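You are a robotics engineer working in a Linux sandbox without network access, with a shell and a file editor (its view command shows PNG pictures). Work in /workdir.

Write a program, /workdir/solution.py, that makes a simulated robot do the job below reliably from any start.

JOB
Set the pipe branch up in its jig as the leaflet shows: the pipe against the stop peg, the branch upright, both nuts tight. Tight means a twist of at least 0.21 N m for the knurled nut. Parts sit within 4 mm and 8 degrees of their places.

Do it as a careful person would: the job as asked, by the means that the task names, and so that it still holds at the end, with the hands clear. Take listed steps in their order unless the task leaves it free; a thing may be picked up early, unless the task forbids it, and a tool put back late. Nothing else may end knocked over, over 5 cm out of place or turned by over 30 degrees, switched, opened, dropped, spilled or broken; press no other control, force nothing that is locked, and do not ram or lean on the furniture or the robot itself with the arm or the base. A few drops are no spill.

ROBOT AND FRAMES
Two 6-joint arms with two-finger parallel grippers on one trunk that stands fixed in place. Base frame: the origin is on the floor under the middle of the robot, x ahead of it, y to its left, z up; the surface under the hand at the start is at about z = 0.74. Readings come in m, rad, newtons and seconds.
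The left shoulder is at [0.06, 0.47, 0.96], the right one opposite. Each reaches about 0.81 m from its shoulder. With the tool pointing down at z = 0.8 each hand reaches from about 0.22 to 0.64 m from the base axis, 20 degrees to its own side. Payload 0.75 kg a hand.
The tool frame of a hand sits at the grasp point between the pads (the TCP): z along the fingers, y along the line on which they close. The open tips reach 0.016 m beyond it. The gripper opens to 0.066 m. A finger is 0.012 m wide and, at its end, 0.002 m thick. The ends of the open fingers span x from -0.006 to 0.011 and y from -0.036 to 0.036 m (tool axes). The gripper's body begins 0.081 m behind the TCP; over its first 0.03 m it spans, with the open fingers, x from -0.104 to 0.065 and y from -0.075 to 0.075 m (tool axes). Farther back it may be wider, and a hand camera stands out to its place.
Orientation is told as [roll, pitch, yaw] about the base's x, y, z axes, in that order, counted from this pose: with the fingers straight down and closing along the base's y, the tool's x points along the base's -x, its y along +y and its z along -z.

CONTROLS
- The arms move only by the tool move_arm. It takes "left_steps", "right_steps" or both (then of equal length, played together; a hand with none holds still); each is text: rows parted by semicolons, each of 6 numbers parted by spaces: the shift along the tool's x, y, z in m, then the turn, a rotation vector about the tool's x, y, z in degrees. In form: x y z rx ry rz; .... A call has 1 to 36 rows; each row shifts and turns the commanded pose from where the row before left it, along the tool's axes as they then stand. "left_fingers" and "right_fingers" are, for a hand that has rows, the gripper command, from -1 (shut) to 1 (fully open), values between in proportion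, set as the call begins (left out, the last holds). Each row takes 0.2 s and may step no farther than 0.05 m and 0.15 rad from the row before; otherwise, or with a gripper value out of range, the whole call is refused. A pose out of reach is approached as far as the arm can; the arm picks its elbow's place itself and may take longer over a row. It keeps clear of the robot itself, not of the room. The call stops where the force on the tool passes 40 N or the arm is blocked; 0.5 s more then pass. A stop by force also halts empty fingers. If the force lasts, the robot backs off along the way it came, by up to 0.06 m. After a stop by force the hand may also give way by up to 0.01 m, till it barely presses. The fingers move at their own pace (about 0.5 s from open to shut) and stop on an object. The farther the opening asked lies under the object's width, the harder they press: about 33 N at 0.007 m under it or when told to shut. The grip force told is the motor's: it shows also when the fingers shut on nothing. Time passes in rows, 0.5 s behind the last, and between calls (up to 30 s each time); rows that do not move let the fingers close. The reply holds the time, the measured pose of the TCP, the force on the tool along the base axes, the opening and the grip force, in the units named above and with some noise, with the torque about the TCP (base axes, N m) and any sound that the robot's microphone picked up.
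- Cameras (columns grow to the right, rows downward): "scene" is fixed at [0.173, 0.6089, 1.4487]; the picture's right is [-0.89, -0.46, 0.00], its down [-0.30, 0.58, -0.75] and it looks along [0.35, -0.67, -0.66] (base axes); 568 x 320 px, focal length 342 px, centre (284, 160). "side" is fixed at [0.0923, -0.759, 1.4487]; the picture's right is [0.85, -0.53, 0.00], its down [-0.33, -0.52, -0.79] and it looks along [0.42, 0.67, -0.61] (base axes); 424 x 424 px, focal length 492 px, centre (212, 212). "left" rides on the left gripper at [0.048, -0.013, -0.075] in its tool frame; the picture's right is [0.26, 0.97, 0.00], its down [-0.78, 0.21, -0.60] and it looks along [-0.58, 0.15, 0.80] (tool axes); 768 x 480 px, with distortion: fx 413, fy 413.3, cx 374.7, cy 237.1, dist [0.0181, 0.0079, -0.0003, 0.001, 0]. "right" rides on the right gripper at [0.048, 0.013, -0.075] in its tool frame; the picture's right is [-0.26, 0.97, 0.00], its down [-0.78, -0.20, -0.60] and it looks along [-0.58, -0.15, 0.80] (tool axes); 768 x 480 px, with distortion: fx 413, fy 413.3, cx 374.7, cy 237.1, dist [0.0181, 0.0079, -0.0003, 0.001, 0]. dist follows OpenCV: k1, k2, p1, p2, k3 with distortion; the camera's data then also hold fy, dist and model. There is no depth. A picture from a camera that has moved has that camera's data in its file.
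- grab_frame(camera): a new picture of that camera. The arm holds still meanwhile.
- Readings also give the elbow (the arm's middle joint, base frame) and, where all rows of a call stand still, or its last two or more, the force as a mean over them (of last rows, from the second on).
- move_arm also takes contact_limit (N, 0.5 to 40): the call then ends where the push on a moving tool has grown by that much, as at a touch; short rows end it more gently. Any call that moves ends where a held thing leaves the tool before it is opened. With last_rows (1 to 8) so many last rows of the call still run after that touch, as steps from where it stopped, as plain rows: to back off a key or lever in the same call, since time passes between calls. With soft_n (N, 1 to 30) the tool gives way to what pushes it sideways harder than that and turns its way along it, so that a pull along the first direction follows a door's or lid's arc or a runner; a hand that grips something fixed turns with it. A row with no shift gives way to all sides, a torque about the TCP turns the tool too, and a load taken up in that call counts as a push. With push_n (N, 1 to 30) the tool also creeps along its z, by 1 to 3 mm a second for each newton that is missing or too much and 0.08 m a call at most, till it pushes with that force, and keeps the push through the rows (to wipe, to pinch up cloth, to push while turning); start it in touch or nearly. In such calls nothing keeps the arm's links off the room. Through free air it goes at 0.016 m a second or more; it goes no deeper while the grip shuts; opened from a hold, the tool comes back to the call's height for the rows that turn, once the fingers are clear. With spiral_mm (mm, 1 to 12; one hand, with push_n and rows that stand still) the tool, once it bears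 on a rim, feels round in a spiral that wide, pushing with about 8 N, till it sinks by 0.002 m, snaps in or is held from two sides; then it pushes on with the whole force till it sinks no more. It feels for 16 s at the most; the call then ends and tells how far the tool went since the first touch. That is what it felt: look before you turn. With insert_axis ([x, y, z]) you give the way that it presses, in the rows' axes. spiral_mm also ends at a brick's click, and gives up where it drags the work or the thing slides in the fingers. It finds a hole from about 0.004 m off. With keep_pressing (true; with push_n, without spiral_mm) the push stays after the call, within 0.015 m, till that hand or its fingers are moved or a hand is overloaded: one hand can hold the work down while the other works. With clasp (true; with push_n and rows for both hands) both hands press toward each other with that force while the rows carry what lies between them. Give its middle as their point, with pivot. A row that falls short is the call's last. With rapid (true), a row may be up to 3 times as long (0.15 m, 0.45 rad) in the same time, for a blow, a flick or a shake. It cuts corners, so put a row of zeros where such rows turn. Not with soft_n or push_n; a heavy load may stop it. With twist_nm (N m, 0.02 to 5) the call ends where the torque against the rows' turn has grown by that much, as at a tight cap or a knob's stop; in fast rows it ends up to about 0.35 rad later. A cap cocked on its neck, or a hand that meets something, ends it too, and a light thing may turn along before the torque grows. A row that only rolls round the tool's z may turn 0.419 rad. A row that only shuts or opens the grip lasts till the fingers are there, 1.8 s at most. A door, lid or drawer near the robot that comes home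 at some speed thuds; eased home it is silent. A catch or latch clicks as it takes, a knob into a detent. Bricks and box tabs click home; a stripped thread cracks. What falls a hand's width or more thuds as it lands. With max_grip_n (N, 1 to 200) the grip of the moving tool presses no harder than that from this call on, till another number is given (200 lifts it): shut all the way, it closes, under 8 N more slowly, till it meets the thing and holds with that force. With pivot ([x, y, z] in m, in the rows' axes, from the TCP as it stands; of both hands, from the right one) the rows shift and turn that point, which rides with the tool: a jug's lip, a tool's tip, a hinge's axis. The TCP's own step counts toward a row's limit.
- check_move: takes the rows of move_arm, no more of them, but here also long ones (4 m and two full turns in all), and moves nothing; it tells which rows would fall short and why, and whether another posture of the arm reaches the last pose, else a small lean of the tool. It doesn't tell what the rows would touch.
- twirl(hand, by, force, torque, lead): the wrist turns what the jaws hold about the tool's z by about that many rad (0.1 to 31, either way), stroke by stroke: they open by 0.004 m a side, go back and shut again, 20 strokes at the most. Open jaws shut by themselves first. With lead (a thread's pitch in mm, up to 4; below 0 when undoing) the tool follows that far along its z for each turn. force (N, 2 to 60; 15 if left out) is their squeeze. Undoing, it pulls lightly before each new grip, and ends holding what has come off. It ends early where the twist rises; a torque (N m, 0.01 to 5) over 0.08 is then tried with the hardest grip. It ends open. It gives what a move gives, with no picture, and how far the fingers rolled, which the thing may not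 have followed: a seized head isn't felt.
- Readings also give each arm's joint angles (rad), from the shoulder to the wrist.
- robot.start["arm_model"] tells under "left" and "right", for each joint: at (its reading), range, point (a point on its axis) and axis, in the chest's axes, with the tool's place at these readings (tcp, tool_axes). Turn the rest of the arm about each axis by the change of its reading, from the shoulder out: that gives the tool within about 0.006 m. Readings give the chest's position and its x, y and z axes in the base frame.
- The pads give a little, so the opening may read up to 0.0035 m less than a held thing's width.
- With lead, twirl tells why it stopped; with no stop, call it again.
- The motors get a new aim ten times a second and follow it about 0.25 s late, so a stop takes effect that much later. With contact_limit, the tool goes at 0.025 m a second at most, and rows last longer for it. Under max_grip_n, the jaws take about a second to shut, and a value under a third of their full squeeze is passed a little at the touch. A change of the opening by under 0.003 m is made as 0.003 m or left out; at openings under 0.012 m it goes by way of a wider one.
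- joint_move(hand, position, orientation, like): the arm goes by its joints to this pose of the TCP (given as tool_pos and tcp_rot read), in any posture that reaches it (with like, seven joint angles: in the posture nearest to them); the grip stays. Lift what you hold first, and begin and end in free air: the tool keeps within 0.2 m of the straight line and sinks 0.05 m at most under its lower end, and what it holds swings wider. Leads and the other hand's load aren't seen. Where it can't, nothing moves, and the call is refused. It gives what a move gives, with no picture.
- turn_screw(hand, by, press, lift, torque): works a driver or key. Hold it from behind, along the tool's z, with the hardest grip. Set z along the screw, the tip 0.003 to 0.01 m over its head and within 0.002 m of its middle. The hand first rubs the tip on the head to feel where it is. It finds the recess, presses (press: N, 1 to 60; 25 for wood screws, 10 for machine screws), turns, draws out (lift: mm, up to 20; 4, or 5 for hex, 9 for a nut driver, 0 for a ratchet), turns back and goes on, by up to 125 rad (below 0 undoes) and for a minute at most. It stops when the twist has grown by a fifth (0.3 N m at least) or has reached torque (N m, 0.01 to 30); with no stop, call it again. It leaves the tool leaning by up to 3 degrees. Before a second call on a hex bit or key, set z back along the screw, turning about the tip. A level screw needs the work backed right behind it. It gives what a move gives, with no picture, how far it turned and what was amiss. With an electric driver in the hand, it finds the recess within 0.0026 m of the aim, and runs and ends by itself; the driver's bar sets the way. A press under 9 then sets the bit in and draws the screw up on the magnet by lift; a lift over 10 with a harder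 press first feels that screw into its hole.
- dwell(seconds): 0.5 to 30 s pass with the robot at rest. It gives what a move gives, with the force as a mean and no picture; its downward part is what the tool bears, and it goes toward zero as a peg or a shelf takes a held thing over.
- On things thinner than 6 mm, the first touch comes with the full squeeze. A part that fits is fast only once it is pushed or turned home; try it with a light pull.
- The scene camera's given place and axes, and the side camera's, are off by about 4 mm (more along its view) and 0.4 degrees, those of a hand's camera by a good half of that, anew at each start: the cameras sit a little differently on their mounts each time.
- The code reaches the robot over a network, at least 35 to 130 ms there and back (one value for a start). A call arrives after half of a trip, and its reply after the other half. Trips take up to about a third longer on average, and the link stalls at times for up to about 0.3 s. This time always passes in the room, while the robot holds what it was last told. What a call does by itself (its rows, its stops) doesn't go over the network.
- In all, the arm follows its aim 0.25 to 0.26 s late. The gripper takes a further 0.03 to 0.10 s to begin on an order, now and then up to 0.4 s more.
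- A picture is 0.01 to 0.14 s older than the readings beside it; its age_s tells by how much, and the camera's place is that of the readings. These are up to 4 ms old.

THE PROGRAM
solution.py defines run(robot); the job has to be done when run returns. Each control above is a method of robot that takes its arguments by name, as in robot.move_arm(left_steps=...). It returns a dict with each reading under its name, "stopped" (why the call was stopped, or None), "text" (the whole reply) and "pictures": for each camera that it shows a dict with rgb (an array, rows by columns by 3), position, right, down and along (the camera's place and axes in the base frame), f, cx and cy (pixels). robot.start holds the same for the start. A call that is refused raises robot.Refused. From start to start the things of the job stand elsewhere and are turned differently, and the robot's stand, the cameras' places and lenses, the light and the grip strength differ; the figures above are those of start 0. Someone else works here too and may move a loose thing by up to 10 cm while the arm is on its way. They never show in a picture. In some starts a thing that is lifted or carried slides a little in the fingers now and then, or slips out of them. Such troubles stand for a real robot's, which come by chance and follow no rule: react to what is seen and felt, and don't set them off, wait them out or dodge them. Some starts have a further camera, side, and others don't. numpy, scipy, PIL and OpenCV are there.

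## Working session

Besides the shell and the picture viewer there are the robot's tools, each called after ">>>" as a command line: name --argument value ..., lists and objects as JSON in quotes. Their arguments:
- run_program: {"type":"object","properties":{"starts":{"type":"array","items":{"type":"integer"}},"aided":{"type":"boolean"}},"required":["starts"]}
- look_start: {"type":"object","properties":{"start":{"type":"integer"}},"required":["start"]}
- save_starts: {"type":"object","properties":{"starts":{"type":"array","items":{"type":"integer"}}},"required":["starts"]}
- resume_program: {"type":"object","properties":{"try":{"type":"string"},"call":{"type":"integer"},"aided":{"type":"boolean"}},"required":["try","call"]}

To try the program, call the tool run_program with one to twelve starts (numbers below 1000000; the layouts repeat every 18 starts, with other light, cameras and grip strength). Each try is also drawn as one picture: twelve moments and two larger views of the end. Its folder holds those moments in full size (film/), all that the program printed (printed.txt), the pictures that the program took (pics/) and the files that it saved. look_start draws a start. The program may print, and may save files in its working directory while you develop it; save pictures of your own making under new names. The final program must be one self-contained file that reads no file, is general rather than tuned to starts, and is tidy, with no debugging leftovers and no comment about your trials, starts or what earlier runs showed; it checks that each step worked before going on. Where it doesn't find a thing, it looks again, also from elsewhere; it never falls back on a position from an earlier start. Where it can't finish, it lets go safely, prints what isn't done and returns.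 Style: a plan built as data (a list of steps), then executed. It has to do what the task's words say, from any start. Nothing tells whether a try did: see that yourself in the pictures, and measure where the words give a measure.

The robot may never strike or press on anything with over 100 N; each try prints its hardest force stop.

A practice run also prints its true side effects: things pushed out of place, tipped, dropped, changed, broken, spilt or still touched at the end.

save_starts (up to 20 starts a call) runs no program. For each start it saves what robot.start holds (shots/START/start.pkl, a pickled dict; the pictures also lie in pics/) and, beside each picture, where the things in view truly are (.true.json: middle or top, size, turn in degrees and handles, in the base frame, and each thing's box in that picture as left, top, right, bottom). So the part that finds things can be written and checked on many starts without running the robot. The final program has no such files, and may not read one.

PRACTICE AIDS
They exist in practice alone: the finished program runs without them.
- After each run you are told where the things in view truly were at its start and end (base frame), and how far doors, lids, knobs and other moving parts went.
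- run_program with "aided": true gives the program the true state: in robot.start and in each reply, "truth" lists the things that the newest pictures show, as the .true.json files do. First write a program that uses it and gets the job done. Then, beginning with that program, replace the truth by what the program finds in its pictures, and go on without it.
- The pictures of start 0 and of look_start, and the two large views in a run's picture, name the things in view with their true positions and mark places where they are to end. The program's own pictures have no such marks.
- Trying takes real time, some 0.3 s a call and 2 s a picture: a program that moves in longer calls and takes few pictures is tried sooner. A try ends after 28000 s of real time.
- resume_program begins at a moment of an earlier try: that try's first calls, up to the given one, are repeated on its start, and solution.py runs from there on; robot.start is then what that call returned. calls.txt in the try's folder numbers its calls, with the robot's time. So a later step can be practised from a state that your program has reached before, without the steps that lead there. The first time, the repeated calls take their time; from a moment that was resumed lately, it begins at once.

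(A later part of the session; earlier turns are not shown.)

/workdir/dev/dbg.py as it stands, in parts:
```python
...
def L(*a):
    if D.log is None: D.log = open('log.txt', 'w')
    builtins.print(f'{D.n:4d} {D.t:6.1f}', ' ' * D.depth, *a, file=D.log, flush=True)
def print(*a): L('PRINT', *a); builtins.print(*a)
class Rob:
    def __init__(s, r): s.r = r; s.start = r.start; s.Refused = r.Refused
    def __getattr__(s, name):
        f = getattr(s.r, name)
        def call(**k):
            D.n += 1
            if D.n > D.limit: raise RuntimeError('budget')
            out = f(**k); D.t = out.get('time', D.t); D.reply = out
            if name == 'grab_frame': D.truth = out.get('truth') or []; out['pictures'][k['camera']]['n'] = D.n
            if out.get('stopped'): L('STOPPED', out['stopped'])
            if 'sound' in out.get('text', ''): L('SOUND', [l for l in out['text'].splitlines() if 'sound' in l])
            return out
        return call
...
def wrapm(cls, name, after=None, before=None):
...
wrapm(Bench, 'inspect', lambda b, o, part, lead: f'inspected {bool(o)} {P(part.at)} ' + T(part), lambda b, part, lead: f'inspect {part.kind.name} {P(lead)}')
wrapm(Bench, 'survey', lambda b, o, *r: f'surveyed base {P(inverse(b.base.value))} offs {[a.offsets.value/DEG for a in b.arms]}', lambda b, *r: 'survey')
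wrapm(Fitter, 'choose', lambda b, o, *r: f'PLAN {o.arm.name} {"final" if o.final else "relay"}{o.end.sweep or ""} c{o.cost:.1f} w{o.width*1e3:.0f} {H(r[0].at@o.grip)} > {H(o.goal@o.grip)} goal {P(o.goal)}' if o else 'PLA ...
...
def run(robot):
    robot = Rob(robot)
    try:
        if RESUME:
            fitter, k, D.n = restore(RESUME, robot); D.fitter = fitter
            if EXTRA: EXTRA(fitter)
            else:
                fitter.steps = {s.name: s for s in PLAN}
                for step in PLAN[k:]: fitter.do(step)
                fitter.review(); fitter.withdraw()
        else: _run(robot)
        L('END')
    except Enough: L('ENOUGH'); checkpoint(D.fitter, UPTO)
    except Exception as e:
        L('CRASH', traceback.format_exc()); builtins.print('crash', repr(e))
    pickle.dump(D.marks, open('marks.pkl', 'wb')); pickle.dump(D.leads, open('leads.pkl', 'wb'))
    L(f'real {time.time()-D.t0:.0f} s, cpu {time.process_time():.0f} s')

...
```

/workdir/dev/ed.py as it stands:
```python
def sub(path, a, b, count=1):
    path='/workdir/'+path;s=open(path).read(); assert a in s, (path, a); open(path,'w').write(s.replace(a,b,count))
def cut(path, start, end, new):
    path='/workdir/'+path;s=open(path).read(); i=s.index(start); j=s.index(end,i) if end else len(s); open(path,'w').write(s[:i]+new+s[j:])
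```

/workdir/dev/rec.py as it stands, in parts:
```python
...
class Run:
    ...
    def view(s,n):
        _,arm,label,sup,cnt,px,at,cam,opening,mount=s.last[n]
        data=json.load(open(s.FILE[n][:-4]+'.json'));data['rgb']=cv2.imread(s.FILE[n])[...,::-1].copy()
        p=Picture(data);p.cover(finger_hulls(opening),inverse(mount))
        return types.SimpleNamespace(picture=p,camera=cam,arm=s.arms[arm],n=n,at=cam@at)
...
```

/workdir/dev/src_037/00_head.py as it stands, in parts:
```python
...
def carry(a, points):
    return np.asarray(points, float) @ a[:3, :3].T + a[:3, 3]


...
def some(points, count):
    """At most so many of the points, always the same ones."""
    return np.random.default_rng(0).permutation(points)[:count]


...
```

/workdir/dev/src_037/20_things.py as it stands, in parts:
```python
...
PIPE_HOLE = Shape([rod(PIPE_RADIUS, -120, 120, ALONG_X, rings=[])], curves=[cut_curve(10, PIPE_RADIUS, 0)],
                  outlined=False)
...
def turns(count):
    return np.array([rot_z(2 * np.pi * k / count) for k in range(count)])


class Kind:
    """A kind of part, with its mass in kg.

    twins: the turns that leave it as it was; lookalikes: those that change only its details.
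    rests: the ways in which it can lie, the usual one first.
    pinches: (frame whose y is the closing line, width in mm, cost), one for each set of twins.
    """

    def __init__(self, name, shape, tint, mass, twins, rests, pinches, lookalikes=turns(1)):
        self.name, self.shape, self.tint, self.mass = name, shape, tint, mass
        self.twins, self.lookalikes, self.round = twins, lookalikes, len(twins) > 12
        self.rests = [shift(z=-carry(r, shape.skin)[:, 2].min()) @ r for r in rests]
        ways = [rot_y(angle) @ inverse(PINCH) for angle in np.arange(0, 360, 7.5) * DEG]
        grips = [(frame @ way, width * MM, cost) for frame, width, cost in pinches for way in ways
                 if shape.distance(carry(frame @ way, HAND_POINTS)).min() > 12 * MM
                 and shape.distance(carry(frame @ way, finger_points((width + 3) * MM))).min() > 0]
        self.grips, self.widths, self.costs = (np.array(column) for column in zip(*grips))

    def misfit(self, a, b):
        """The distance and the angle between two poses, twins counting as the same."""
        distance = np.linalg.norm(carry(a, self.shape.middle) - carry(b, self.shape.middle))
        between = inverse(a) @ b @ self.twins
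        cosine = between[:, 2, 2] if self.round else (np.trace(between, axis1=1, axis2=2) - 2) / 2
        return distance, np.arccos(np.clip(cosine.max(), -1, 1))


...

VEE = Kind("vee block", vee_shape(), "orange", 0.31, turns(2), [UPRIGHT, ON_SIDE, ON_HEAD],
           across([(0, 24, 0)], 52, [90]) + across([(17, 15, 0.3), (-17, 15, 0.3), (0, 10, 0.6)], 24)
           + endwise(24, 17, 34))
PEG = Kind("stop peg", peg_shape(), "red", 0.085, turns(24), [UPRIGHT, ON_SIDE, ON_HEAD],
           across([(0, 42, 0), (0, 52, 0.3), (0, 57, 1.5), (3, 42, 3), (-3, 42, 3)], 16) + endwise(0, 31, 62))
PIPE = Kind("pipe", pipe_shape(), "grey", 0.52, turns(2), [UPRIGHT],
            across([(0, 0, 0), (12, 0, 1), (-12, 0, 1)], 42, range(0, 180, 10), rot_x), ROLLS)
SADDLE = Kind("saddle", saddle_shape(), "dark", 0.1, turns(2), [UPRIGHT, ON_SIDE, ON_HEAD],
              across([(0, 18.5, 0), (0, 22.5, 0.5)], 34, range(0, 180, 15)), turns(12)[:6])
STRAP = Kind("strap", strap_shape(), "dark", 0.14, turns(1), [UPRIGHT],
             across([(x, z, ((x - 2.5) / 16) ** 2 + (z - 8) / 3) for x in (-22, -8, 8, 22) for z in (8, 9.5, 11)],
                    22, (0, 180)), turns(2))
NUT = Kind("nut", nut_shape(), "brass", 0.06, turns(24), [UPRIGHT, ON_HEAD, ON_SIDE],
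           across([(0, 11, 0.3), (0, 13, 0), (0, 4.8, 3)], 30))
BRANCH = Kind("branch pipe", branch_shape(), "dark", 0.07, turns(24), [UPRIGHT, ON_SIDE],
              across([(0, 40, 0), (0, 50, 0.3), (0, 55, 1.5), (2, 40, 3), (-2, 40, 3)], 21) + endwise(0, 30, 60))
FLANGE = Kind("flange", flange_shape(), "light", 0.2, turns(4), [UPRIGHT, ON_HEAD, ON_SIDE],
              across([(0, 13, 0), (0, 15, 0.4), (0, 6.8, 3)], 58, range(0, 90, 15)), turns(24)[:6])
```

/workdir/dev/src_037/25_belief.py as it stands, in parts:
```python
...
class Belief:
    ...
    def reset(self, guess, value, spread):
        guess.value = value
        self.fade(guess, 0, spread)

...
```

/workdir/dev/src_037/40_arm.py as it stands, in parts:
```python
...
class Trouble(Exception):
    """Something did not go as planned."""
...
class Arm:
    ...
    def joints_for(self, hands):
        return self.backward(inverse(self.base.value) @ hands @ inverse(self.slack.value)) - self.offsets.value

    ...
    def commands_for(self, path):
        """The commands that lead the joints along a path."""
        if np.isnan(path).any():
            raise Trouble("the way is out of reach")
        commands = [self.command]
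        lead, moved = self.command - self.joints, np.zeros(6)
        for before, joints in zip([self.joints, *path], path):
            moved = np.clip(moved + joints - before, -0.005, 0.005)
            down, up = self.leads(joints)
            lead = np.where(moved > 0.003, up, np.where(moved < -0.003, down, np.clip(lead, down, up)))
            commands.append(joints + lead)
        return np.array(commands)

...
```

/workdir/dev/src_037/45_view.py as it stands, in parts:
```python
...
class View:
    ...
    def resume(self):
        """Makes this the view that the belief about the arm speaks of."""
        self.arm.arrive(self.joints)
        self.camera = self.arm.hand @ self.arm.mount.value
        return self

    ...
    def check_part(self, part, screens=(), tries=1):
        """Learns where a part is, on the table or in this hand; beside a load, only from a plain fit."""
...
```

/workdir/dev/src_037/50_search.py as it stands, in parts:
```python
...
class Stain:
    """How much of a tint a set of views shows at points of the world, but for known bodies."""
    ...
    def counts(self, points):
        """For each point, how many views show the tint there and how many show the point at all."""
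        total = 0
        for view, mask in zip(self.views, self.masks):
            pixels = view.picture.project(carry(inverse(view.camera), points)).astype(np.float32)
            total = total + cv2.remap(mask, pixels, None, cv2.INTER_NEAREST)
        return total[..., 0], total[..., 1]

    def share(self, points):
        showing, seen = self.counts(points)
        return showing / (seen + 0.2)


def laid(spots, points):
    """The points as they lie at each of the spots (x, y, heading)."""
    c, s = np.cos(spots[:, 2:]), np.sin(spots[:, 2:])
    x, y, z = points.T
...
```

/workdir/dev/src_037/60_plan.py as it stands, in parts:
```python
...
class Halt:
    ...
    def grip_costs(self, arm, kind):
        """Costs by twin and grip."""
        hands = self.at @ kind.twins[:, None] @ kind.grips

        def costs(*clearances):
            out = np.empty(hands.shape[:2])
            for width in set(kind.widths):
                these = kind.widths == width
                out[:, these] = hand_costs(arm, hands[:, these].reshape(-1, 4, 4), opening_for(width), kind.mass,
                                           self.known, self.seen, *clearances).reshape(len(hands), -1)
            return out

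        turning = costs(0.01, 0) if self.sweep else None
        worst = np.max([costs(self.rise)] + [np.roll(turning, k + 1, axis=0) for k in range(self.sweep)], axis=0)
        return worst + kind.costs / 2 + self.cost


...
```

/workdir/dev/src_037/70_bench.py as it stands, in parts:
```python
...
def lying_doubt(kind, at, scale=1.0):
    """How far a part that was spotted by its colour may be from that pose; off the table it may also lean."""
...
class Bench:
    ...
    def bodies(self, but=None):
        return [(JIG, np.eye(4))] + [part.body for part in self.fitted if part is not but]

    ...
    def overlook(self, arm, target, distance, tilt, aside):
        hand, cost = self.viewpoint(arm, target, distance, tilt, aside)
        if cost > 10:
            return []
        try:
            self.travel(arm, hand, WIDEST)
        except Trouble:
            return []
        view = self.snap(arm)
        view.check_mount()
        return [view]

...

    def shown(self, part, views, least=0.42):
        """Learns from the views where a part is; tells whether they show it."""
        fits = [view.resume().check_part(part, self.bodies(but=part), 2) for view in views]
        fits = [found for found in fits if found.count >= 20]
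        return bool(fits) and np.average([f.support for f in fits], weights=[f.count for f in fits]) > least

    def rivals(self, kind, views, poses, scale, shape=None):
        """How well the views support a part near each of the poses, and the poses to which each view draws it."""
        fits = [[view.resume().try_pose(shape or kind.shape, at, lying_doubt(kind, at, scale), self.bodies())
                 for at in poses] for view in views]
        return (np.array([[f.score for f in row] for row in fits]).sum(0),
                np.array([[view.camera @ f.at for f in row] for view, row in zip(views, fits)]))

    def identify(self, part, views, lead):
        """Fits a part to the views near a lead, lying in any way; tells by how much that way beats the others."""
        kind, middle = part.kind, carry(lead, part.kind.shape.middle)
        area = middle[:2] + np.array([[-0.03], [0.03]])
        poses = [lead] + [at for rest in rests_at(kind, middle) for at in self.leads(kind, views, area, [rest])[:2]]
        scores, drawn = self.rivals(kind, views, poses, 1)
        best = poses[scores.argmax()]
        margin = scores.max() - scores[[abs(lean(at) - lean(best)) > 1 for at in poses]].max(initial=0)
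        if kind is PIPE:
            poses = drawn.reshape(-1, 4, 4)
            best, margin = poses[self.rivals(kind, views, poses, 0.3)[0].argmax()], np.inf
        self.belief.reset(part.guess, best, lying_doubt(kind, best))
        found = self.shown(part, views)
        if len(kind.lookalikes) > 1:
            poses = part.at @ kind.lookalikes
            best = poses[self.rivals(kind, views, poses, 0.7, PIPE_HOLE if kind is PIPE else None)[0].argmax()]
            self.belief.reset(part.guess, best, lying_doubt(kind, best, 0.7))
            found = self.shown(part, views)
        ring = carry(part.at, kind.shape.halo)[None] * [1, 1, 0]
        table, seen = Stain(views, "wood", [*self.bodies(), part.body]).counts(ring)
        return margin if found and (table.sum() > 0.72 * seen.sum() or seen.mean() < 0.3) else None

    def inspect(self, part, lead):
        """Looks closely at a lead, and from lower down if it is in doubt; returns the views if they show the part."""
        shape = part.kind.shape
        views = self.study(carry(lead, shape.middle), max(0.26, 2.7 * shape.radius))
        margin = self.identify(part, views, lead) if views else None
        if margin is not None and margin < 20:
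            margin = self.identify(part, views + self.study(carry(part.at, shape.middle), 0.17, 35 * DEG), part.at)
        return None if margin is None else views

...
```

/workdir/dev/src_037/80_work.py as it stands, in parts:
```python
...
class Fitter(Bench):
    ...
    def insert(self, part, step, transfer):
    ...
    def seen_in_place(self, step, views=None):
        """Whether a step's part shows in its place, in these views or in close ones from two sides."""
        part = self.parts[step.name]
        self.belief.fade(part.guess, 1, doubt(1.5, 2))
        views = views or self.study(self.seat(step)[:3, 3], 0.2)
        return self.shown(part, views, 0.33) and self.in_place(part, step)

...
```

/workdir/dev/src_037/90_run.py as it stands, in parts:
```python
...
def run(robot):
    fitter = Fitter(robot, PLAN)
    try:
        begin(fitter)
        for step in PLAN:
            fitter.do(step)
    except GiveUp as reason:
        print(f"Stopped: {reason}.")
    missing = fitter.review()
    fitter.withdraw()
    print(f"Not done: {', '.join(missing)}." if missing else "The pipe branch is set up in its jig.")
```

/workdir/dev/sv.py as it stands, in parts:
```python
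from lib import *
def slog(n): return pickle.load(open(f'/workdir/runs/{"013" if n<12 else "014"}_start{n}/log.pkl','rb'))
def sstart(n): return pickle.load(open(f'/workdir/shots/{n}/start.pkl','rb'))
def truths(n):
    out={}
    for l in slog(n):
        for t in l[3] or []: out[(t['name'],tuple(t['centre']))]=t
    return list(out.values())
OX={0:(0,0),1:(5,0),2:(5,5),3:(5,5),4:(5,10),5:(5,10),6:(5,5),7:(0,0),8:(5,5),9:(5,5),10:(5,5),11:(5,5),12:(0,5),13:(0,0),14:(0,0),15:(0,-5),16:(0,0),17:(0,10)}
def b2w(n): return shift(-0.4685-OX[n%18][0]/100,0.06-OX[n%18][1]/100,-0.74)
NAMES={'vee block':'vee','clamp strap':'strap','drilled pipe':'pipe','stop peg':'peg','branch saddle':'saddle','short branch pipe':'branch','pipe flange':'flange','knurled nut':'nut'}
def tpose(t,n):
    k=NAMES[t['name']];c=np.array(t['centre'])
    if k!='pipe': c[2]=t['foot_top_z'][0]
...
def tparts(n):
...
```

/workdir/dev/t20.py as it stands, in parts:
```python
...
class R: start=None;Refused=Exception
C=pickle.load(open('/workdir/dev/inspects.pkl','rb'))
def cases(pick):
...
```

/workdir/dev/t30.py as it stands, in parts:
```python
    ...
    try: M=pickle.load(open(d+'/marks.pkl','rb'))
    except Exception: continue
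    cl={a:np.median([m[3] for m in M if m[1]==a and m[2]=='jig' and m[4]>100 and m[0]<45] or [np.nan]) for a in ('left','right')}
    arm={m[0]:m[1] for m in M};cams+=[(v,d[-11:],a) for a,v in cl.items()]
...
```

```bash
cd /workdir/dev; cat > /tmp/e.py <<'E'
import sys; sys.path.insert(0,'/workdir/dev')
from ed import *
# 1 acceptance
sub('src/20_things.py','''    """A kind of part, with its mass in kg.

''','''    """A kind of part, with its mass in kg.

    clarity: the support that a close picture usually gives its edges.
''')
sub('src/20_things.py','''    def __init__(self, name, shape, tint, mass, twins, rests, pinches, lookalikes=turns(1)):
        self.name, self.shape, self.tint, self.mass = name, shape, tint, mass
''','''    def __init__(self, name, shape, tint, clarity, mass, twins, rests, pinches, lookalikes=turns(1)):
        self.name, self.shape, self.tint, self.clarity, self.mass = name, shape, tint, clarity, mass
''')
for a,b in (('"orange", 0.31','"orange", 0.6, 0.31'),('"red", 0.085','"red", 0.5, 0.085'),('"grey", 0.52','"grey", 0.65, 0.52'),
            ('"dark", 0.1,','"dark", 0.6, 0.1,'),('"dark", 0.14','"dark", 0.7, 0.14'),('"brass", 0.06','"brass", 0.6, 0.06'),
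            ('"dark", 0.07','"dark", 0.55, 0.07'),('"light", 0.2','"light", 0.65, 0.2')):
    sub('src/20_things.py',a,b)
sub('src/50_search.py','''        return showing / (seen + 0.2)
''','''        return showing / (seen + 0.2)

    def overall(self, points):
        showing, seen = self.counts(points)
        return showing.sum() / (seen.sum() + 1)
''')
cut('src/70_bench.py','    def shown(self','    def rivals(','''    def shown(self, part, views):
        """Learns from the views where a part is; tells how clearly they show its edges, 1 being usual."""
        fits = [view.resume().check_part(part, self.bodies(but=part), 2) for view in views]
        fits = [found for found in fits if found.count >= 20]
        return sum(f.support * f.count for f in fits) / max(sum(f.count for f in fits), 1) / part.kind.clarity

    def credible(self, part, views, edges):
        """Whether a fit with edges so clear is borne out by the part's tint, and by bare table round it."""
        kind, known = part.kind, [*self.bodies(), part.body]
        inside, ring = carry(part.at, some(kind.shape.skin, 400))[None], carry(part.at, kind.shape.halo)[None] * [1, 1, 0]
        fill = Stain(views, kind.tint).overall(inside) - Stain(views, kind.tint, known).overall(ring)
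        table, seen = Stain(views, "wood", known).counts(ring)
        stands_free = table.sum() > 0.72 * seen.sum() or seen.mean() < 0.3
        return edges > (0.6 if stands_free else 0.78) and edges + fill > 1.2

''')
cut('src/70_bench.py','        found = self.shown(part, views)\n        if len','    def inspect(','''        edges = self.shown(part, views)
        if len(kind.lookalikes) > 1:
            poses = part.at @ kind.lookalikes
            best = poses[self.rivals(kind, views, poses, 0.7, PIPE_HOLE if kind is PIPE else None)[0].argmax()]
            self.belief.reset(part.guess, best, lying_doubt(kind, best, 0.7))
            edges = self.shown(part, views)
        return margin if self.credible(part, views, edges) else None

''')
sub('src/70_bench.py','''        inside, ring = carry(part.at, some(kind.shape.skin, 400))[None], carry(part.at, kind.shape.halo)[None] * [1, 1, 0]
''','''        inside = carry(part.at, some(kind.shape.skin, 400))[None]
        ring = carry(part.at, kind.shape.halo)[None] * [1, 1, 0]
''')
sub('src/80_work.py','self.shown(part, views, 0.33) and','self.shown(part, views) > 0.56 and')
# 2 sweeps
sub('src/60_plan.py','''        turning = costs(0.01, 0) if self.sweep else None
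        worst = np.max([costs(self.rise)] + [np.roll(turning, k + 1, axis=0) for k in range(self.sweep)], axis=0)
        return worst + kind.costs / 2 + self.cost
''','''        worst = costs(self.rise)
        if self.sweep:
            joints = arm.joints_for(hands)
            abrupt = np.abs(np.roll(joints, -1, axis=0) - joints).max(-1) > 0.5
            turning = np.where(abrupt, np.inf, costs(0.01, 0))
            worst = np.max([worst] + [np.roll(turning, k + 1, axis=0) for k in range(self.sweep)], axis=0)
        return worst + kind.costs / 2 + self.cost
''')
sub('src/40_arm.py','''        if np.isnan(path).any():
            raise Trouble("the way is out of reach")''','''        if not np.abs(np.diff([self.joints, *path], axis=0)).max() < 1.5:
            raise Trouble("the way is out of reach")''')
# 4 safety
sub('src/80_work.py','''        except Trouble:
            shunned.append''','''        except Exception:
            shunned.append''')
sub('src/90_run.py','''    except GiveUp as reason:
        print(f"Stopped''','''    except Exception as reason:
        print(f"Stopped''')
# harness
sub('dev/dbg.py',"raise RuntimeError('budget')","raise Budget")
sub('dev/dbg.py',"class Rob:","class Budget(BaseException): pass\nclass Rob:")
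sub('dev/dbg.py',"    except Exception as e:\n        L('CRASH'","    except (Exception, Budget) as e:\n        L('CRASH'")
sub('dev/dbg.py',"def print(*a): L('PRINT', *a);","def print(*a): L('PRINT', *a, traceback.format_exc() if 'Stopped' in a[0] else '');")
sub('dev/dbg.py',"wrapm(Bench, 'survey',","wrapm(Bench, 'credible', lambda b, o, part, views, edges: f'credible {o} edges {edges:.2f}')\nwrapm(Bench, 'survey',")
E
python /tmp/e.py; cat t28.py; cat t18.py; cat mk.py
```

```text
"""t28.py layouts… : chains for tumbled parts"""
from t18 import *
import re
keep=Ground.of_views;rng=np.random.default_rng(1)
for n in map(int,sys.argv[1:]):
    Ground.of_views=keep
    b,P=bench(n);Ground.of_views=lambda *a,**k:Ground.of_bodies([]);b.jig=b.jig.plus(shelf(b))
    for step in PLAN:
        k,at=[(k,at) for k,at in P if K[k] is step.kind][0];P=[x for x in P if x[1] is not at]
        b.clutter=b.clutter.without((step.kind.shape,at));p=Part(step.kind,step.place,b.belief)
        for rest in [r for r in step.kind.rests[1:] if step.kind.name in os.environ.get("K",step.kind.name)]:
            p.guess.value=shift(*at[:2,3])@rot_z(rng.uniform(0,7))@shift(*-carry(rest,step.kind.shape.middle)[:2])@rest;t=time.time()
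            print(n,step.name,'L%.0f'%(lean(rest)/DEG),re.sub(r' s\d+| w\d+','',chain(b,p,step)[1]),'%.0fs'%(time.time()-t),flush=True)
        p.guess.value=step.place;b.parts[step.name]=p;b.fitted.append(p);b.chart()
"""t18.py kind layouts… : the chain of transfers on the true layouts"""
from t8 import *
def shelf(b): return Ground(SHELF_TOP * (CELLS[..., 0] < b.base.value[0, 3] + SHELF_FRONT))
def HH(arm,a,kind): return 't%.0f r%.0f s%.0f'%(180-lean(a)/DEG,np.arcsin(a[2,1])/DEG,76-1e3*reserve(arm.joints_for(a),kind.mass))
def chain(b,p,step):
    txt=''
    for _ in range(5):
        start=b.surroundings(p,[]);t=b.choose(p,step,start,[])
        if not t: return 99,txt+' NONE'
        if not txt: cost=t.cost
        txt+=' [%s c%.0f w%.0f %s > %s%s]'%(t.arm.name[0],t.cost,t.width*1e3,HH(t.arm,p.at@t.grip,p.kind),HH(t.arm,t.goal@t.grip,p.kind),'' if t.final else ' L%.0f'%(lean(t.goal)/DEG))
        if t.final: return cost,txt
        p.guess.value=t.goal
    return 99,txt+' LOOP'
if __name__=='__main__':
  keep=Ground.of_views
  for n in map(int,sys.argv[2:]):
    Ground.of_views=keep
    b,P=bench(n);Ground.of_views=lambda *a,**k:Ground.of_bodies([]);b.jig=b.jig.plus(shelf(b))
    for step in PLAN:
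        c=[(k,at) for k,at in P if K[k] is step.kind];o=[]
        for k,at in c:
            p=Part(step.kind,step.place,b.belief);p.guess.value=at
            o.append((*(chain(b,p,step) if k in sys.argv[1].split(',') else (0,'')),at))
        for x in o:
            if x[1]: print(n,step.name,x[1],flush=True)
        at=min(o,key=lambda x:x[0])[2];P=[x for x in P if x[1] is not at]
        b.clutter=b.clutter.without((step.kind.shape,at))
        p.guess.value=step.place;b.parts[step.name]=p;b.fitted.append(p);b.chart()
#!/usr/bin/env python
"""mk.py [extra files or NAME=VALUE ...]: builds solution.py from src plus extra dev files / settings"""
import sys,glob
code=''.join(open(f).read() for f in sorted(glob.glob('/workdir/src/*.py')))
for f in sys.argv[1:]: code+='\n\n'+(f if '=' in f else open(f).read())+'\n'
open('/workdir/solution.py','w').write(code)
compile(code,'solution.py','exec')
print(len(code.splitlines()),'lines')
```

```bash
cd /workdir/dev; export OMP_NUM_THREADS=1; sed -i "s/'' if t.final else ' L%.0f'%(lean(t.goal)\/DEG))/' sw%d'%t.end.sweep if t.final else ' L%.0f'%(lean(t.goal)\/DEG))/" t18.py; grep -n "K *=" t8.py | head -3; (timeout 500 python t18.py nut 0 1 2 4 12 15 17 > /tmp/n1.txt 2>&1 &) ; K=nut timeout 500 python t28.py 0 4 15 17 2>&1 | cut -c1-200; cat /tmp/n1.txt | cut -c1-200
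```

```text
4:K=dict(vee=VEE,strap=STRAP,pipe=PIPE,peg=PEG,saddle=SADDLE,branch=BRANCH,flange=FLANGE,nut=NUT)
0 right nut L180  [l c20 t38 r-0 > t52 r-0 L90] [r c4 t38 r-0 > t52 r0 sw4] 4s
0 right nut L90  [l c13 t0 r-0 > t0 r-0 L90] [r c4 t38 r0 > t52 r0 sw4] 4s
0 left nut L180  [l c22 t38 r-0 > t52 r-0 L90] [l c6 t38 r-0 > t52 r0 sw3] 6s
0 left nut L90  [l c6 t38 r-0 > t52 r0 sw3] 3s
4 right nut L180  [l c22 t38 r-0 > t52 r-0 L90] [r c6 t38 r-0 > t52 r0 sw2] 4s
4 right nut L90  [l c13 t38 r-0 > t52 r0 sw2] 2s
4 left nut L180  [l c22 t53 r0 > t38 r0 L90] [l c6 t38 r0 > t52 r0 sw3] 4s
4 left nut L90  [l c5 t45 r0 > t45 r0 sw3] 2s
15 right nut L180  [l c20 t38 r0 > t52 r-0 L90] [r c4 t45 r-0 > t45 r0 sw5] 3s
15 right nut L90  [r c4 t45 r0 > t45 r0 sw5] 0s
15 left nut L180  [l c21 t38 r-0 > t52 r-0 L90] [r c5 t45 r0 > t45 r0 sw4] 4s
15 left nut L90  [l c14 t0 r0 > t0 r0 L90] [r c5 t45 r0 > t45 r0 sw4] 2s
17 right nut L180  [l c21 t38 r0 > t52 r-0 L90] [r c5 t45 r0 > t45 r0 sw3] 5s
17 right nut L90  [r c6 t45 r0 > t45 r0 sw3] 2s
17 left nut L180  [l c21 t38 r-0 > t52 r-0 L90] [l c5 t38 r-0 > t52 r0 sw3] 5s
17 left nut L90  [l c7 t38 r0 > t52 r0 sw3] 2s
0 right nut  [l c5 w30 t0 r0 s47 > t0 r0 s55 L0] [r c0 w30 t8 r0 s52 > t8 r0 s54 sw5]
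0 right nut  [l c5 w30 t0 r0 s42 > t0 r0 s55 L0] [r c0 w30 t8 r0 s52 > t8 r0 s54 sw5]
0 left nut  [l c2 w30 t30 r0 s40 > t30 r0 s57 sw5]
1 right nut  [r c1 w30 t22 r0 s58 > t22 r0 s55 sw5]
1 right nut  [r c1 w30 t15 r0 s57 > t15 r0 s56 sw5]
1 left nut  [l c5 w30 t38 r0 s49 > t38 r0 s58 sw2]
2 right nut  [l c6 w30 t0 r0 s54 > t0 r0 s54 L0] [r c1 w30 t22 r0 s51 > t22 r0 s57 sw5]
2 right nut  [l c6 w30 t0 r0 s54 > t0 r0 s54 L0] [r c1 w30 t22 r0 s51 > t22 r0 s57 sw5]
2 left nut  [l c2 w30 t30 r0 s50 > t30 r0 s58 sw5]
4 right nut  [l c5 w30 t38 r0 s49 > t38 r0 s60 sw4]
4 right nut  [l c5 w30 t38 r0 s40 > t38 r0 s60 sw4]
4 left nut  [l c1 w30 t15 r0 s37 > t15 r0 s57 sw5]
12 right nut  [r c4 w30 t38 r0 s59 > t38 r0 s51 sw4]
12 right nut  [l c5 w30 t0 r0 s42 > t0 r0 s54 L0] [r c0 w30 t15 r0 s52 > t15 r0 s55 sw5]
12 left nut  [l c1 w30 t23 r0 s40 > t23 r0 s56 sw5]
15 right nut  [r c0 w30 t0 r0 s52 > t0 r0 s53 sw5]
15 right nut  [r c3 w30 t38 r0 s59 > t38 r0 s46 sw5]
15 left nut  [r c5 w30 t38 r0 s59 > t38 r0 s52 sw3]
17 right nut  [l c4 w30 t30 r0 s42 > t30 r0 s58 sw3]
17 right nut  [l c4 w30 t30 r0 s44 > t30 r0 s58 sw3]
17 left nut  [l c0 w30 t15 r0 s43 > t15 r0 s54 sw5]
```

```bash
cd /workdir/dev; export OMP_NUM_THREADS=1; sed -i 's/max(-1) > 0.5$/max(-1) > 99.5/' ../src/60_plan.py; timeout 500 python t18.py nut 1 4 12 15 17 2>&1 | cut -c1-200; sed -i 's/max(-1) > 99.5$/max(-1) > 0.5/' ../src/60_plan.py; grep -n abrupt ../src/60_plan.py; grep -h "PLAN.*final[2-5]" ../runs/03[5-7]*/log.txt ../runs/029*/log.txt | awk '{print $5}' | sort | uniq -c
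```

```text
1 right nut  [r c1 w30 t22 r0 s58 > t22 r0 s55 sw5]
1 right nut  [r c1 w30 t15 r0 s57 > t15 r0 s56 sw5]
1 left nut  [l c3 w30 t38 r0 s49 > t38 r0 s59 sw4]
4 right nut  [l c5 w30 t38 r0 s49 > t38 r0 s60 sw4]
4 right nut  [l c5 w30 t38 r0 s40 > t38 r0 s60 sw4]
4 left nut  [l c1 w30 t15 r0 s37 > t15 r0 s57 sw5]
12 right nut  [r c3 w30 t38 r0 s59 > t38 r0 s50 sw5]
12 right nut  [l c5 w30 t0 r0 s42 > t0 r0 s54 L0] [r c0 w30 t15 r0 s52 > t15 r0 s55 sw5]
12 left nut  [l c1 w30 t23 r0 s40 > t23 r0 s56 sw5]
15 right nut  [r c0 w30 t0 r0 s52 > t0 r0 s53 sw5]
15 right nut  [r c3 w30 t38 r0 s59 > t38 r0 s46 sw5]
15 left nut  [r c3 w30 t38 r0 s59 > t38 r0 s53 sw5]
17 right nut  [l c3 w30 t38 r0 s43 > t38 r0 s57 sw5]
17 right nut  [l c3 w30 t38 r0 s43 > t38 r0 s57 sw5]
17 left nut  [l c0 w30 t15 r0 s45 > t15 r0 s54 sw5]
70:            abrupt = np.abs(np.roll(joints, -1, axis=0) - joints).max(-1) > 0.5
71:            turning = np.where(abrupt, np.inf, costs(0.01, 0))
      1 final2
      1 final3
      9 final4
     55 final5
```

```bash
cd /workdir; export OMP_NUM_THREADS=1; sed -i 's/max(-1) > 0.5$/max(-1) > 0.9/' src/60_plan.py; cd dev; timeout 500 python t18.py nut 1 15 17 2>&1 | cut -c1-200; cd ..; python dev/mk.py dev/dbg.py BUDGET=450; rm -rf dev/src_038; cp -r src dev/src_038; df -h /workdir | tail -1; du -sh runs
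```

```text
1 right nut  [r c1 w30 t22 r0 s58 > t22 r0 s55 sw5]
1 right nut  [r c1 w30 t15 r0 s57 > t15 r0 s56 sw5]
1 left nut  [l c3 w30 t38 r0 s49 > t38 r0 s59 sw4]
15 right nut  [r c0 w30 t0 r0 s52 > t0 r0 s53 sw5]
15 right nut  [r c3 w30 t38 r0 s59 > t38 r0 s46 sw5]
15 left nut  [r c3 w30 t38 r0 s59 > t38 r0 s53 sw5]
17 right nut  [l c3 w30 t38 r0 s43 > t38 r0 s57 sw5]
17 right nut  [l c3 w30 t38 r0 s43 > t38 r0 s57 sw5]
17 left nut  [l c0 w30 t15 r0 s45 > t15 r0 s54 sw5]
2452 lines
/dev/vda        252G   11G   71G  14% /
9.2G	runs
```

>>> run_program --starts '[38,42,44,45,50,51,52,53,54]' --aided true

```text
start 38: the program ran to its end; ended at 1770 s after 803 calls; force stops 0; side effects: none; picture: runs/038_start38/film.png
truly, at the start (base frame, m): vee block middle [0.392, -0.4, 0.757], turned 162.0 degrees; clamp strap middle [0.427, -0.316, 0.745], turned -91.0 degrees; vee block middle [0.566, -0.351, 0.757], turned 152.0 degrees; clamp strap middle [0.576, -0.238, 0.745], turned 92.0 degrees; drilled pipe middle [0.486, -0.325, 0.774], turned -90.0 degrees; stop peg middle [0.608, 0.263, 0.771], turned -173.0 degrees; branch saddle middle [0.409, 0.002, 0.755], turned -28.0 degrees; short branch pipe middle [0.678, 0.207, 0.77], turned 10.0 degrees; pipe flange middle [0.331, 0.214, 0.749], turned 2.0 degrees; knurled nut middle [0.552, 0.238, 0.748], turned 58.0 degrees; knurled nut middle [0.58, 0.338, 0.748], turned 41.0 degrees
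truly, at the end (base frame, m): vee block middle [0.521, 0.088, 0.773], turned -90.0 degrees; clamp strap middle [0.555, 0.049, 0.824], turned -89.0 degrees; vee block middle [0.521, -0.108, 0.773], turned -90.0 degrees; clamp strap middle [0.555, -0.07, 0.824], turned -90.0 degrees; drilled pipe middle [0.521, -0.01, 0.798], turned -90.0 degrees; stop peg middle [0.521, -0.139, 0.773], turned 111.0 degrees; branch saddle middle [0.521, -0.01, 0.826], turned -90.0 degrees; short branch pipe middle [0.522, -0.01, 0.857], turned -5.0 degrees; pipe flange middle [0.522, -0.011, 0.884], turned 90.0 degrees; knurled nut middle [0.557, 0.05, 0.837], turned 29.0 degrees; knurled nut middle [0.557, -0.07, 0.837], turned -3.0 degrees; square tube leg middle [0.515, 0.49, 0.795], turned -90.0 degrees; scrap tray middle [0.531, -0.55, 0.754], turned -90.0 degrees
The pipe branch is set up in its jig.

start 42: the program ran to its end; ended at 2037 s after 958 calls; force stops 0; side effects: none; picture: runs/038_start42/film.png
truly, at the start (base frame, m): vee block middle [0.424, -0.202, 0.757], turned -101.0 degrees; clamp strap middle [0.667, -0.277, 0.745], turned 60.0 degrees; vee block middle [0.398, -0.052, 0.757], turned 118.0 degrees; clamp strap middle [0.616, -0.361, 0.745], turned 68.0 degrees; drilled pipe middle [0.44, -0.422, 0.762], turned 91.0 degrees; stop peg middle [0.556, 0.192, 0.771], turned -25.0 degrees; branch saddle middle [0.654, 0.151, 0.755], turned -167.0 degrees; short branch pipe middle [0.495, 0.227, 0.77], turned 47.0 degrees; pipe flange middle [0.398, 0.078, 0.749], turned 82.0 degrees; knurled nut middle [0.329, 0.047, 0.748], turned 135.0 degrees; knurled nut middle [0.52, 0.316, 0.748], turned 11.0 degrees
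truly, at the end (base frame, m): vee block middle [0.521, -0.108, 0.773], turned -90.0 degrees; clamp strap middle [0.555, 0.049, 0.824], turned -90.0 degrees; vee block middle [0.521, 0.088, 0.773], turned 90.0 degrees; clamp strap middle [0.555, -0.069, 0.824], turned -90.0 degrees; drilled pipe middle [0.521, -0.011, 0.798], turned -90.0 degrees; stop peg middle [0.521, -0.139, 0.773], turned -11.0 degrees; branch saddle middle [0.521, -0.011, 0.826], turned 90.0 degrees; short branch pipe middle [0.521, -0.011, 0.857], turned 8.0 degrees; pipe flange middle [0.521, -0.011, 0.884], turned 0.0 degrees; knurled nut middle [0.557, -0.07, 0.837], turned 138.0 degrees; knurled nut middle [0.557, 0.05, 0.837], turned 59.0 degrees; square tube leg middle [0.515, 0.49, 0.795], turned -90.0 degrees
The pipe branch is set up in its jig.

start 44: the program ran to its end; ended at 1836 s after 855 calls; force stops 0; side effects: none; picture: runs/038_start44/film.png
truly, at the start (base frame, m): vee block middle [0.682, -0.307, 0.757], turned -173.0 degrees; clamp strap middle [0.341, -0.168, 0.745], turned -88.0 degrees; vee block middle [0.348, -0.049, 0.757], turned 145.0 degrees; clamp strap middle [0.755, -0.335, 0.745], turned -5.0 degrees; drilled pipe middle [0.495, -0.364, 0.764], turned 19.0 degrees; stop peg middle [0.546, 0.215, 0.771], turned -43.0 degrees; branch saddle middle [0.397, 0.226, 0.755], turned -29.0 degrees; short branch pipe middle [0.505, 0.281, 0.77], turned 56.0 degrees; pipe flange middle [0.575, 0.373, 0.749], turned 116.0 degrees; knurled nut middle [0.327, 0.066, 0.748], turned -97.0 degrees; knurled nut middle [0.49, 0.36, 0.748], turned 43.0 degrees
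truly, at the end (base frame, m): vee block middle [0.521, -0.108, 0.773], turned -90.0 degrees; clamp strap middle [0.555, -0.069, 0.824], turned -90.0 degrees; vee block middle [0.521, 0.088, 0.773], turned 90.0 degrees; clamp strap middle [0.555, 0.049, 0.824], turned -90.0 degrees; drilled pipe middle [0.521, -0.012, 0.798], turned -90.0 degrees; stop peg middle [0.521, -0.14, 0.773], turned -32.0 degrees; branch saddle middle [0.521, -0.012, 0.826], turned -91.0 degrees; short branch pipe middle [0.521, -0.012, 0.857], turned -6.0 degrees; pipe flange middle [0.52, -0.012, 0.884], turned 0.0 degrees; knurled nut middle [0.557, 0.05, 0.837], turned -25.0 degrees; knurled nut middle [0.557, -0.07, 0.837], turned -28.0 degrees; square tube leg middle [0.515, 0.49, 0.795], turned -90.0 degrees
The pipe branch is set up in its jig.

start 45: the program ran to its end; ended at 1669 s after 776 calls; force stops 0; side effects: none; picture: runs/038_start45/film.png
truly, at the start (base frame, m): vee block middle [0.712, -0.378, 0.757], turned 95.0 degrees; clamp strap middle [0.395, -0.147, 0.745], turned -71.0 degrees; vee block middle [0.397, -0.288, 0.757], turned -173.0 degrees; clamp strap middle [0.571, -0.259, 0.745], turned 93.0 degrees; drilled pipe middle [0.486, -0.325, 0.774], turned -90.0 degrees; stop peg middle [0.581, 0.216, 0.771], turned 95.0 degrees; branch saddle middle [0.356, 0.016, 0.755], turned -130.0 degrees; short branch pipe middle [0.475, 0.268, 0.77], turned -104.0 degrees; pipe flange middle [0.382, 0.273, 0.749], turned -68.0 degrees; knurled nut middle [0.414, 0.102, 0.748], turned 143.0 degrees; knurled nut middle [0.534, 0.363, 0.748], turned -65.0 degrees
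truly, at the end (base frame, m): vee block middle [0.521, -0.108, 0.773], turned 90.0 degrees; clamp strap middle [0.555, -0.07, 0.824], turned -89.0 degrees; vee block middle [0.521, 0.088, 0.773], turned -90.0 degrees; clamp strap middle [0.555, 0.049, 0.824], turned -89.0 degrees; drilled pipe middle [0.521, -0.011, 0.798], turned -90.0 degrees; stop peg middle [0.521, -0.139, 0.773], turned 101.0 degrees; branch saddle middle [0.521, -0.011, 0.826], turned -90.0 degrees; short branch pipe middle [0.521, -0.011, 0.857], turned -165.0 degrees; pipe flange middle [0.521, -0.011, 0.884], turned -180.0 degrees; knurled nut middle [0.557, 0.05, 0.837], turned 146.0 degrees; knurled nut middle [0.557, -0.07, 0.837], turned -109.0 degrees; square tube leg middle [0.515, 0.49, 0.795], turned -90.0 degrees
The pipe branch is set up in its jig.

start 50: the program ran to its end; ended at 1986 s after 922 calls; force stops 0; side effects: none; picture: runs/038_start50/film.png
truly, at the start (base frame, m): vee block middle [0.578, -0.235, 0.757], turned -64.0 degrees; clamp strap middle [0.618, -0.372, 0.745], turned -120.0 degrees; vee block middle [0.346, -0.206, 0.757], turned 138.0 degrees; clamp strap middle [0.482, -0.295, 0.745], turned -147.0 degrees; drilled pipe middle [0.517, -0.387, 0.768], turned 22.0 degrees; stop peg middle [0.572, 0.158, 0.771], turned -7.0 degrees; branch saddle middle [0.631, 0.291, 0.755], turned -57.0 degrees; short branch pipe middle [0.625, 0.078, 0.77], turned -18.0 degrees; pipe flange middle [0.324, -0.079, 0.749], turned 73.0 degrees; knurled nut middle [0.436, 0.195, 0.748], turned -63.0 degrees; knurled nut middle [0.495, 0.23, 0.748], turned 36.0 degrees; square tube leg middle [0.465, 0.44, 0.795], turned -90.0 degrees
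truly, at the end (base frame, m): vee block middle [0.471, -0.158, 0.773], turned -90.0 degrees; clamp strap middle [0.505, 0.0, 0.824], turned -90.0 degrees; vee block middle [0.471, 0.038, 0.773], turned 90.0 degrees; clamp strap middle [0.505, -0.12, 0.824], turned -90.0 degrees; drilled pipe middle [0.471, -0.062, 0.798], turned 90.0 degrees; stop peg middle [0.471, -0.19, 0.773], turned -79.0 degrees; branch saddle middle [0.471, -0.062, 0.826], turned -90.0 degrees; short branch pipe middle [0.471, -0.062, 0.857], turned 1.0 degrees; pipe flange middle [0.471, -0.061, 0.884], turned 90.0 degrees; knurled nut middle [0.507, -0.12, 0.837], turned -78.0 degrees; knurled nut middle [0.507, 0.0, 0.837], turned 63.0 degrees; square tube leg middle [0.465, 0.44, 0.795], turned -90.0 degrees; square tube leg middle [0.345, 0.745, 0.795], turned -90.0 degrees; short apron middle [0.52, 0.514, 0.769], turned 0.0 degrees; cross rib middle [0.52, 0.548, 0.769], turned 0.0 degrees; square tube leg middle [0.555, 0.44, 0.795], turned -90.0 degrees
The pipe branch is set up in its jig.

start 51: the program ran to its end; ended at 1747 s after 874 calls; force stops 0; side effects: none; picture: runs/038_start51/film.png
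truly, at the start (base frame, m): vee block middle [0.552, -0.401, 0.757], turned -147.0 degrees; clamp strap middle [0.268, -0.361, 0.745], turned -40.0 degrees; vee block middle [0.593, -0.265, 0.757], turned 162.0 degrees; clamp strap middle [0.635, -0.471, 0.745], turned 168.0 degrees; drilled pipe middle [0.348, -0.403, 0.761], turned 77.0 degrees; stop peg middle [0.507, 0.086, 0.771], turned 106.0 degrees; branch saddle middle [0.339, -0.11, 0.755], turned -175.0 degrees; short branch pipe middle [0.451, 0.086, 0.77], turned -36.0 degrees; pipe flange middle [0.481, 0.165, 0.749], turned 142.0 degrees; knurled nut middle [0.267, -0.006, 0.748], turned -132.0 degrees; knurled nut middle [0.402, 0.134, 0.748], turned -101.0 degrees; square tube leg middle [0.465, 0.39, 0.795], turned -90.0 degrees; scrap tray middle [0.481, -0.65, 0.754], turned -90.0 degrees
truly, at the end (base frame, m): vee block middle [0.471, -0.012, 0.773], turned -90.0 degrees; clamp strap middle [0.504, -0.05, 0.824], turned -90.0 degrees; vee block middle [0.471, -0.208, 0.773], turned -90.0 degrees; clamp strap middle [0.505, -0.17, 0.824], turned -90.0 degrees; drilled pipe middle [0.471, -0.111, 0.798], turned -90.0 degrees; branch saddle middle [0.471, -0.111, 0.826], turned 91.0 degrees; short branch pipe middle [0.471, -0.112, 0.857], turned -37.0 degrees; pipe flange middle [0.471, -0.112, 0.884], turned 180.0 degrees; knurled nut middle [0.507, -0.05, 0.837], turned -160.0 degrees; knurled nut middle [0.507, -0.17, 0.837], turned -143.0 degrees; square tube leg middle [0.465, 0.39, 0.795], turned -90.0 degrees; short apron middle [0.52, 0.464, 0.769], turned 0.0 degrees; cross rib middle [0.52, 0.498, 0.769], turned 0.0 degrees; square tube leg middle [0.555, 0.39, 0.795], turned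 -90.0 degrees
The pipe branch is set up in its jig.

start 52: the program ran to its end; ended at 1802 s after 815 calls; force stops 0; side effects: none; picture: runs/038_start52/film.png
truly, at the start (base frame, m): vee block middle [0.346, -0.153, 0.757], turned 176.0 degrees; clamp strap middle [0.303, -0.359, 0.745], turned -28.0 degrees; vee block middle [0.494, -0.385, 0.757], turned -5.0 degrees; clamp strap middle [0.421, -0.244, 0.745], turned 70.0 degrees; drilled pipe middle [0.436, -0.375, 0.774], turned -90.0 degrees; stop peg middle [0.688, 0.295, 0.771], turned -173.0 degrees; branch saddle middle [0.605, 0.086, 0.755], turned -14.0 degrees; short branch pipe middle [0.437, 0.13, 0.77], turned -129.0 degrees; pipe flange middle [0.285, 0.209, 0.749], turned -32.0 degrees; knurled nut middle [0.473, 0.217, 0.748], turned -17.0 degrees; knurled nut middle [0.526, 0.279, 0.748], turned 89.0 degrees; square tube leg middle [0.465, 0.44, 0.795], turned -90.0 degrees; leaflet middle [0.751, -0.038, 0.873], turned -88.0 degrees
truly, at the end (base frame, m): vee block middle [0.471, -0.158, 0.773], turned -90.0 degrees; clamp strap middle [0.504, 0.0, 0.824], turned -89.0 degrees; vee block middle [0.471, 0.038, 0.773], turned 90.0 degrees; clamp strap middle [0.504, -0.12, 0.824], turned -90.0 degrees; drilled pipe middle [0.471, -0.062, 0.798], turned 90.0 degrees; stop peg middle [0.471, -0.19, 0.773], turned 169.0 degrees; branch saddle middle [0.471, -0.063, 0.826], turned -92.0 degrees; short branch pipe middle [0.472, -0.062, 0.857], turned -161.0 degrees; pipe flange middle [0.472, -0.062, 0.884], turned 90.0 degrees; knurled nut middle [0.507, -0.12, 0.837], turned -45.0 degrees; knurled nut middle [0.507, 0.0, 0.837], turned 18.0 degrees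; square tube leg middle [0.465, 0.44, 0.795], turned -90.0 degrees; short apron middle [0.52, 0.514, 0.769], turned 0.0 degrees; square tube leg middle [0.345, 0.745, 0.795], turned -90.0 degrees; cross rib middle [0.52, 0.548, 0.769], turned 0.0 degrees; square tube leg middle [0.555, 0.44, 0.795], turned -90.0 degrees
The pipe branch is set up in its jig.

start 53: the program ran to its end; ended at 1601 s after 699 calls; force stops 0; side effects: none; picture: runs/038_start53/film.png
truly, at the start (base frame, m): vee block middle [0.325, -0.047, 0.757], turned 164.0 degrees; clamp strap middle [0.574, -0.338, 0.745], turned 15.0 degrees; vee block middle [0.523, -0.166, 0.757], turned -76.0 degrees; clamp strap middle [0.308, -0.2, 0.745], turned 135.0 degrees; drilled pipe middle [0.437, -0.244, 0.764], turned 0.0 degrees; stop peg middle [0.617, 0.385, 0.771], turned -80.0 degrees; branch saddle middle [0.356, 0.297, 0.755], turned 98.0 degrees; short branch pipe middle [0.517, 0.259, 0.77], turned 67.0 degrees; pipe flange middle [0.5, 0.326, 0.749], turned -173.0 degrees; knurled nut middle [0.356, 0.161, 0.748], turned -9.0 degrees; knurled nut middle [0.457, 0.249, 0.748], turned -104.0 degrees; square tube leg middle [0.465, 0.54, 0.795], turned -90.0 degrees; square tube leg middle [0.555, 0.54, 0.795], turned -90.0 degrees; short apron middle [0.52, 0.614, 0.769], turned 0.0 degrees; leaflet middle [0.737, 0.0, 0.873], turned -76.0 degrees
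truly, at the end (base frame, m): vee block middle [0.471, 0.138, 0.773], turned -90.0 degrees; clamp strap middle [0.504, -0.02, 0.824], turned -90.0 degrees; vee block middle [0.471, -0.058, 0.773], turned -90.0 degrees; clamp strap middle [0.504, 0.1, 0.824], turned -89.0 degrees; drilled pipe middle [0.471, 0.041, 0.798], turned -90.0 degrees; stop peg middle [0.471, -0.089, 0.773], turned -96.0 degrees; branch saddle middle [0.471, 0.04, 0.826], turned 90.0 degrees; short branch pipe middle [0.472, 0.04, 0.857], turned 54.0 degrees; pipe flange middle [0.472, 0.04, 0.884], turned -180.0 degrees; knurled nut middle [0.507, -0.02, 0.837], turned 68.0 degrees; knurled nut middle [0.507, 0.1, 0.837], turned -88.0 degrees; square tube leg middle [0.465, 0.54, 0.795], turned -90.0 degrees; scrap tray middle [0.481, -0.5, 0.754], turned -90.0 degrees; square tube leg middle [0.555, 0.54, 0.795], turned -90.0 degrees; short apron middle [0.52, 0.614, 0.769], turned 0.0 degrees
The pipe branch is set up in its jig.

start 54: the program ran to its end; ended at 1893 s after 912 calls; force stops 0; side effects: none; picture: runs/038_start54/film.png
truly, at the start (base frame, m): vee block middle [0.588, -0.187, 0.757], turned 160.0 degrees; clamp strap middle [0.525, -0.309, 0.745], turned -27.0 degrees; vee block middle [0.602, -0.404, 0.757], turned 170.0 degrees; clamp strap middle [0.289, -0.27, 0.745], turned -141.0 degrees; drilled pipe middle [0.507, -0.358, 0.771], turned -85.0 degrees; stop peg middle [0.591, 0.287, 0.771], turned -12.0 degrees; branch saddle middle [0.39, -0.118, 0.755], turned -84.0 degrees; short branch pipe middle [0.623, 0.05, 0.77], turned -110.0 degrees; pipe flange middle [0.494, 0.179, 0.749], turned -118.0 degrees; knurled nut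 middle [0.41, 0.182, 0.748], turned -35.0 degrees; knurled nut middle [0.389, 0.272, 0.748], turned 98.0 degrees; scrap tray middle [0.481, -0.6, 0.754], turned -90.0 degrees; square tube leg middle [0.465, 0.44, 0.795], turned -90.0 degrees
truly, at the end (base frame, m): vee block middle [0.471, 0.038, 0.773], turned -90.0 degrees; clamp strap middle [0.504, -0.001, 0.824], turned -89.0 degrees; vee block middle [0.471, -0.158, 0.773], turned -90.0 degrees; clamp strap middle [0.504, -0.12, 0.824], turned -90.0 degrees; drilled pipe middle [0.471, -0.061, 0.798], turned -90.0 degrees; stop peg middle [0.471, -0.189, 0.773], turned -29.0 degrees; branch saddle middle [0.471, -0.061, 0.826], turned -89.0 degrees; short branch pipe middle [0.471, -0.061, 0.857], turned -110.0 degrees; pipe flange middle [0.471, -0.061, 0.884], turned -180.0 degrees; knurled nut middle [0.507, -0.12, 0.837], turned 33.0 degrees; knurled nut middle [0.507, 0.0, 0.837], turned 50.0 degrees; square tube leg middle [0.465, 0.44, 0.795], turned -90.0 degrees; short apron middle [0.52, 0.514, 0.769], turned 0.0 degrees; square tube leg middle [0.555, 0.44, 0.795], turned -90.0 degrees; square tube leg middle [0.345, 0.745, 0.795], turned -90.0 degrees; cross rib middle [0.52, 0.548, 0.769], turned 0.0 degrees
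The pipe branch is set up in its jig.
```

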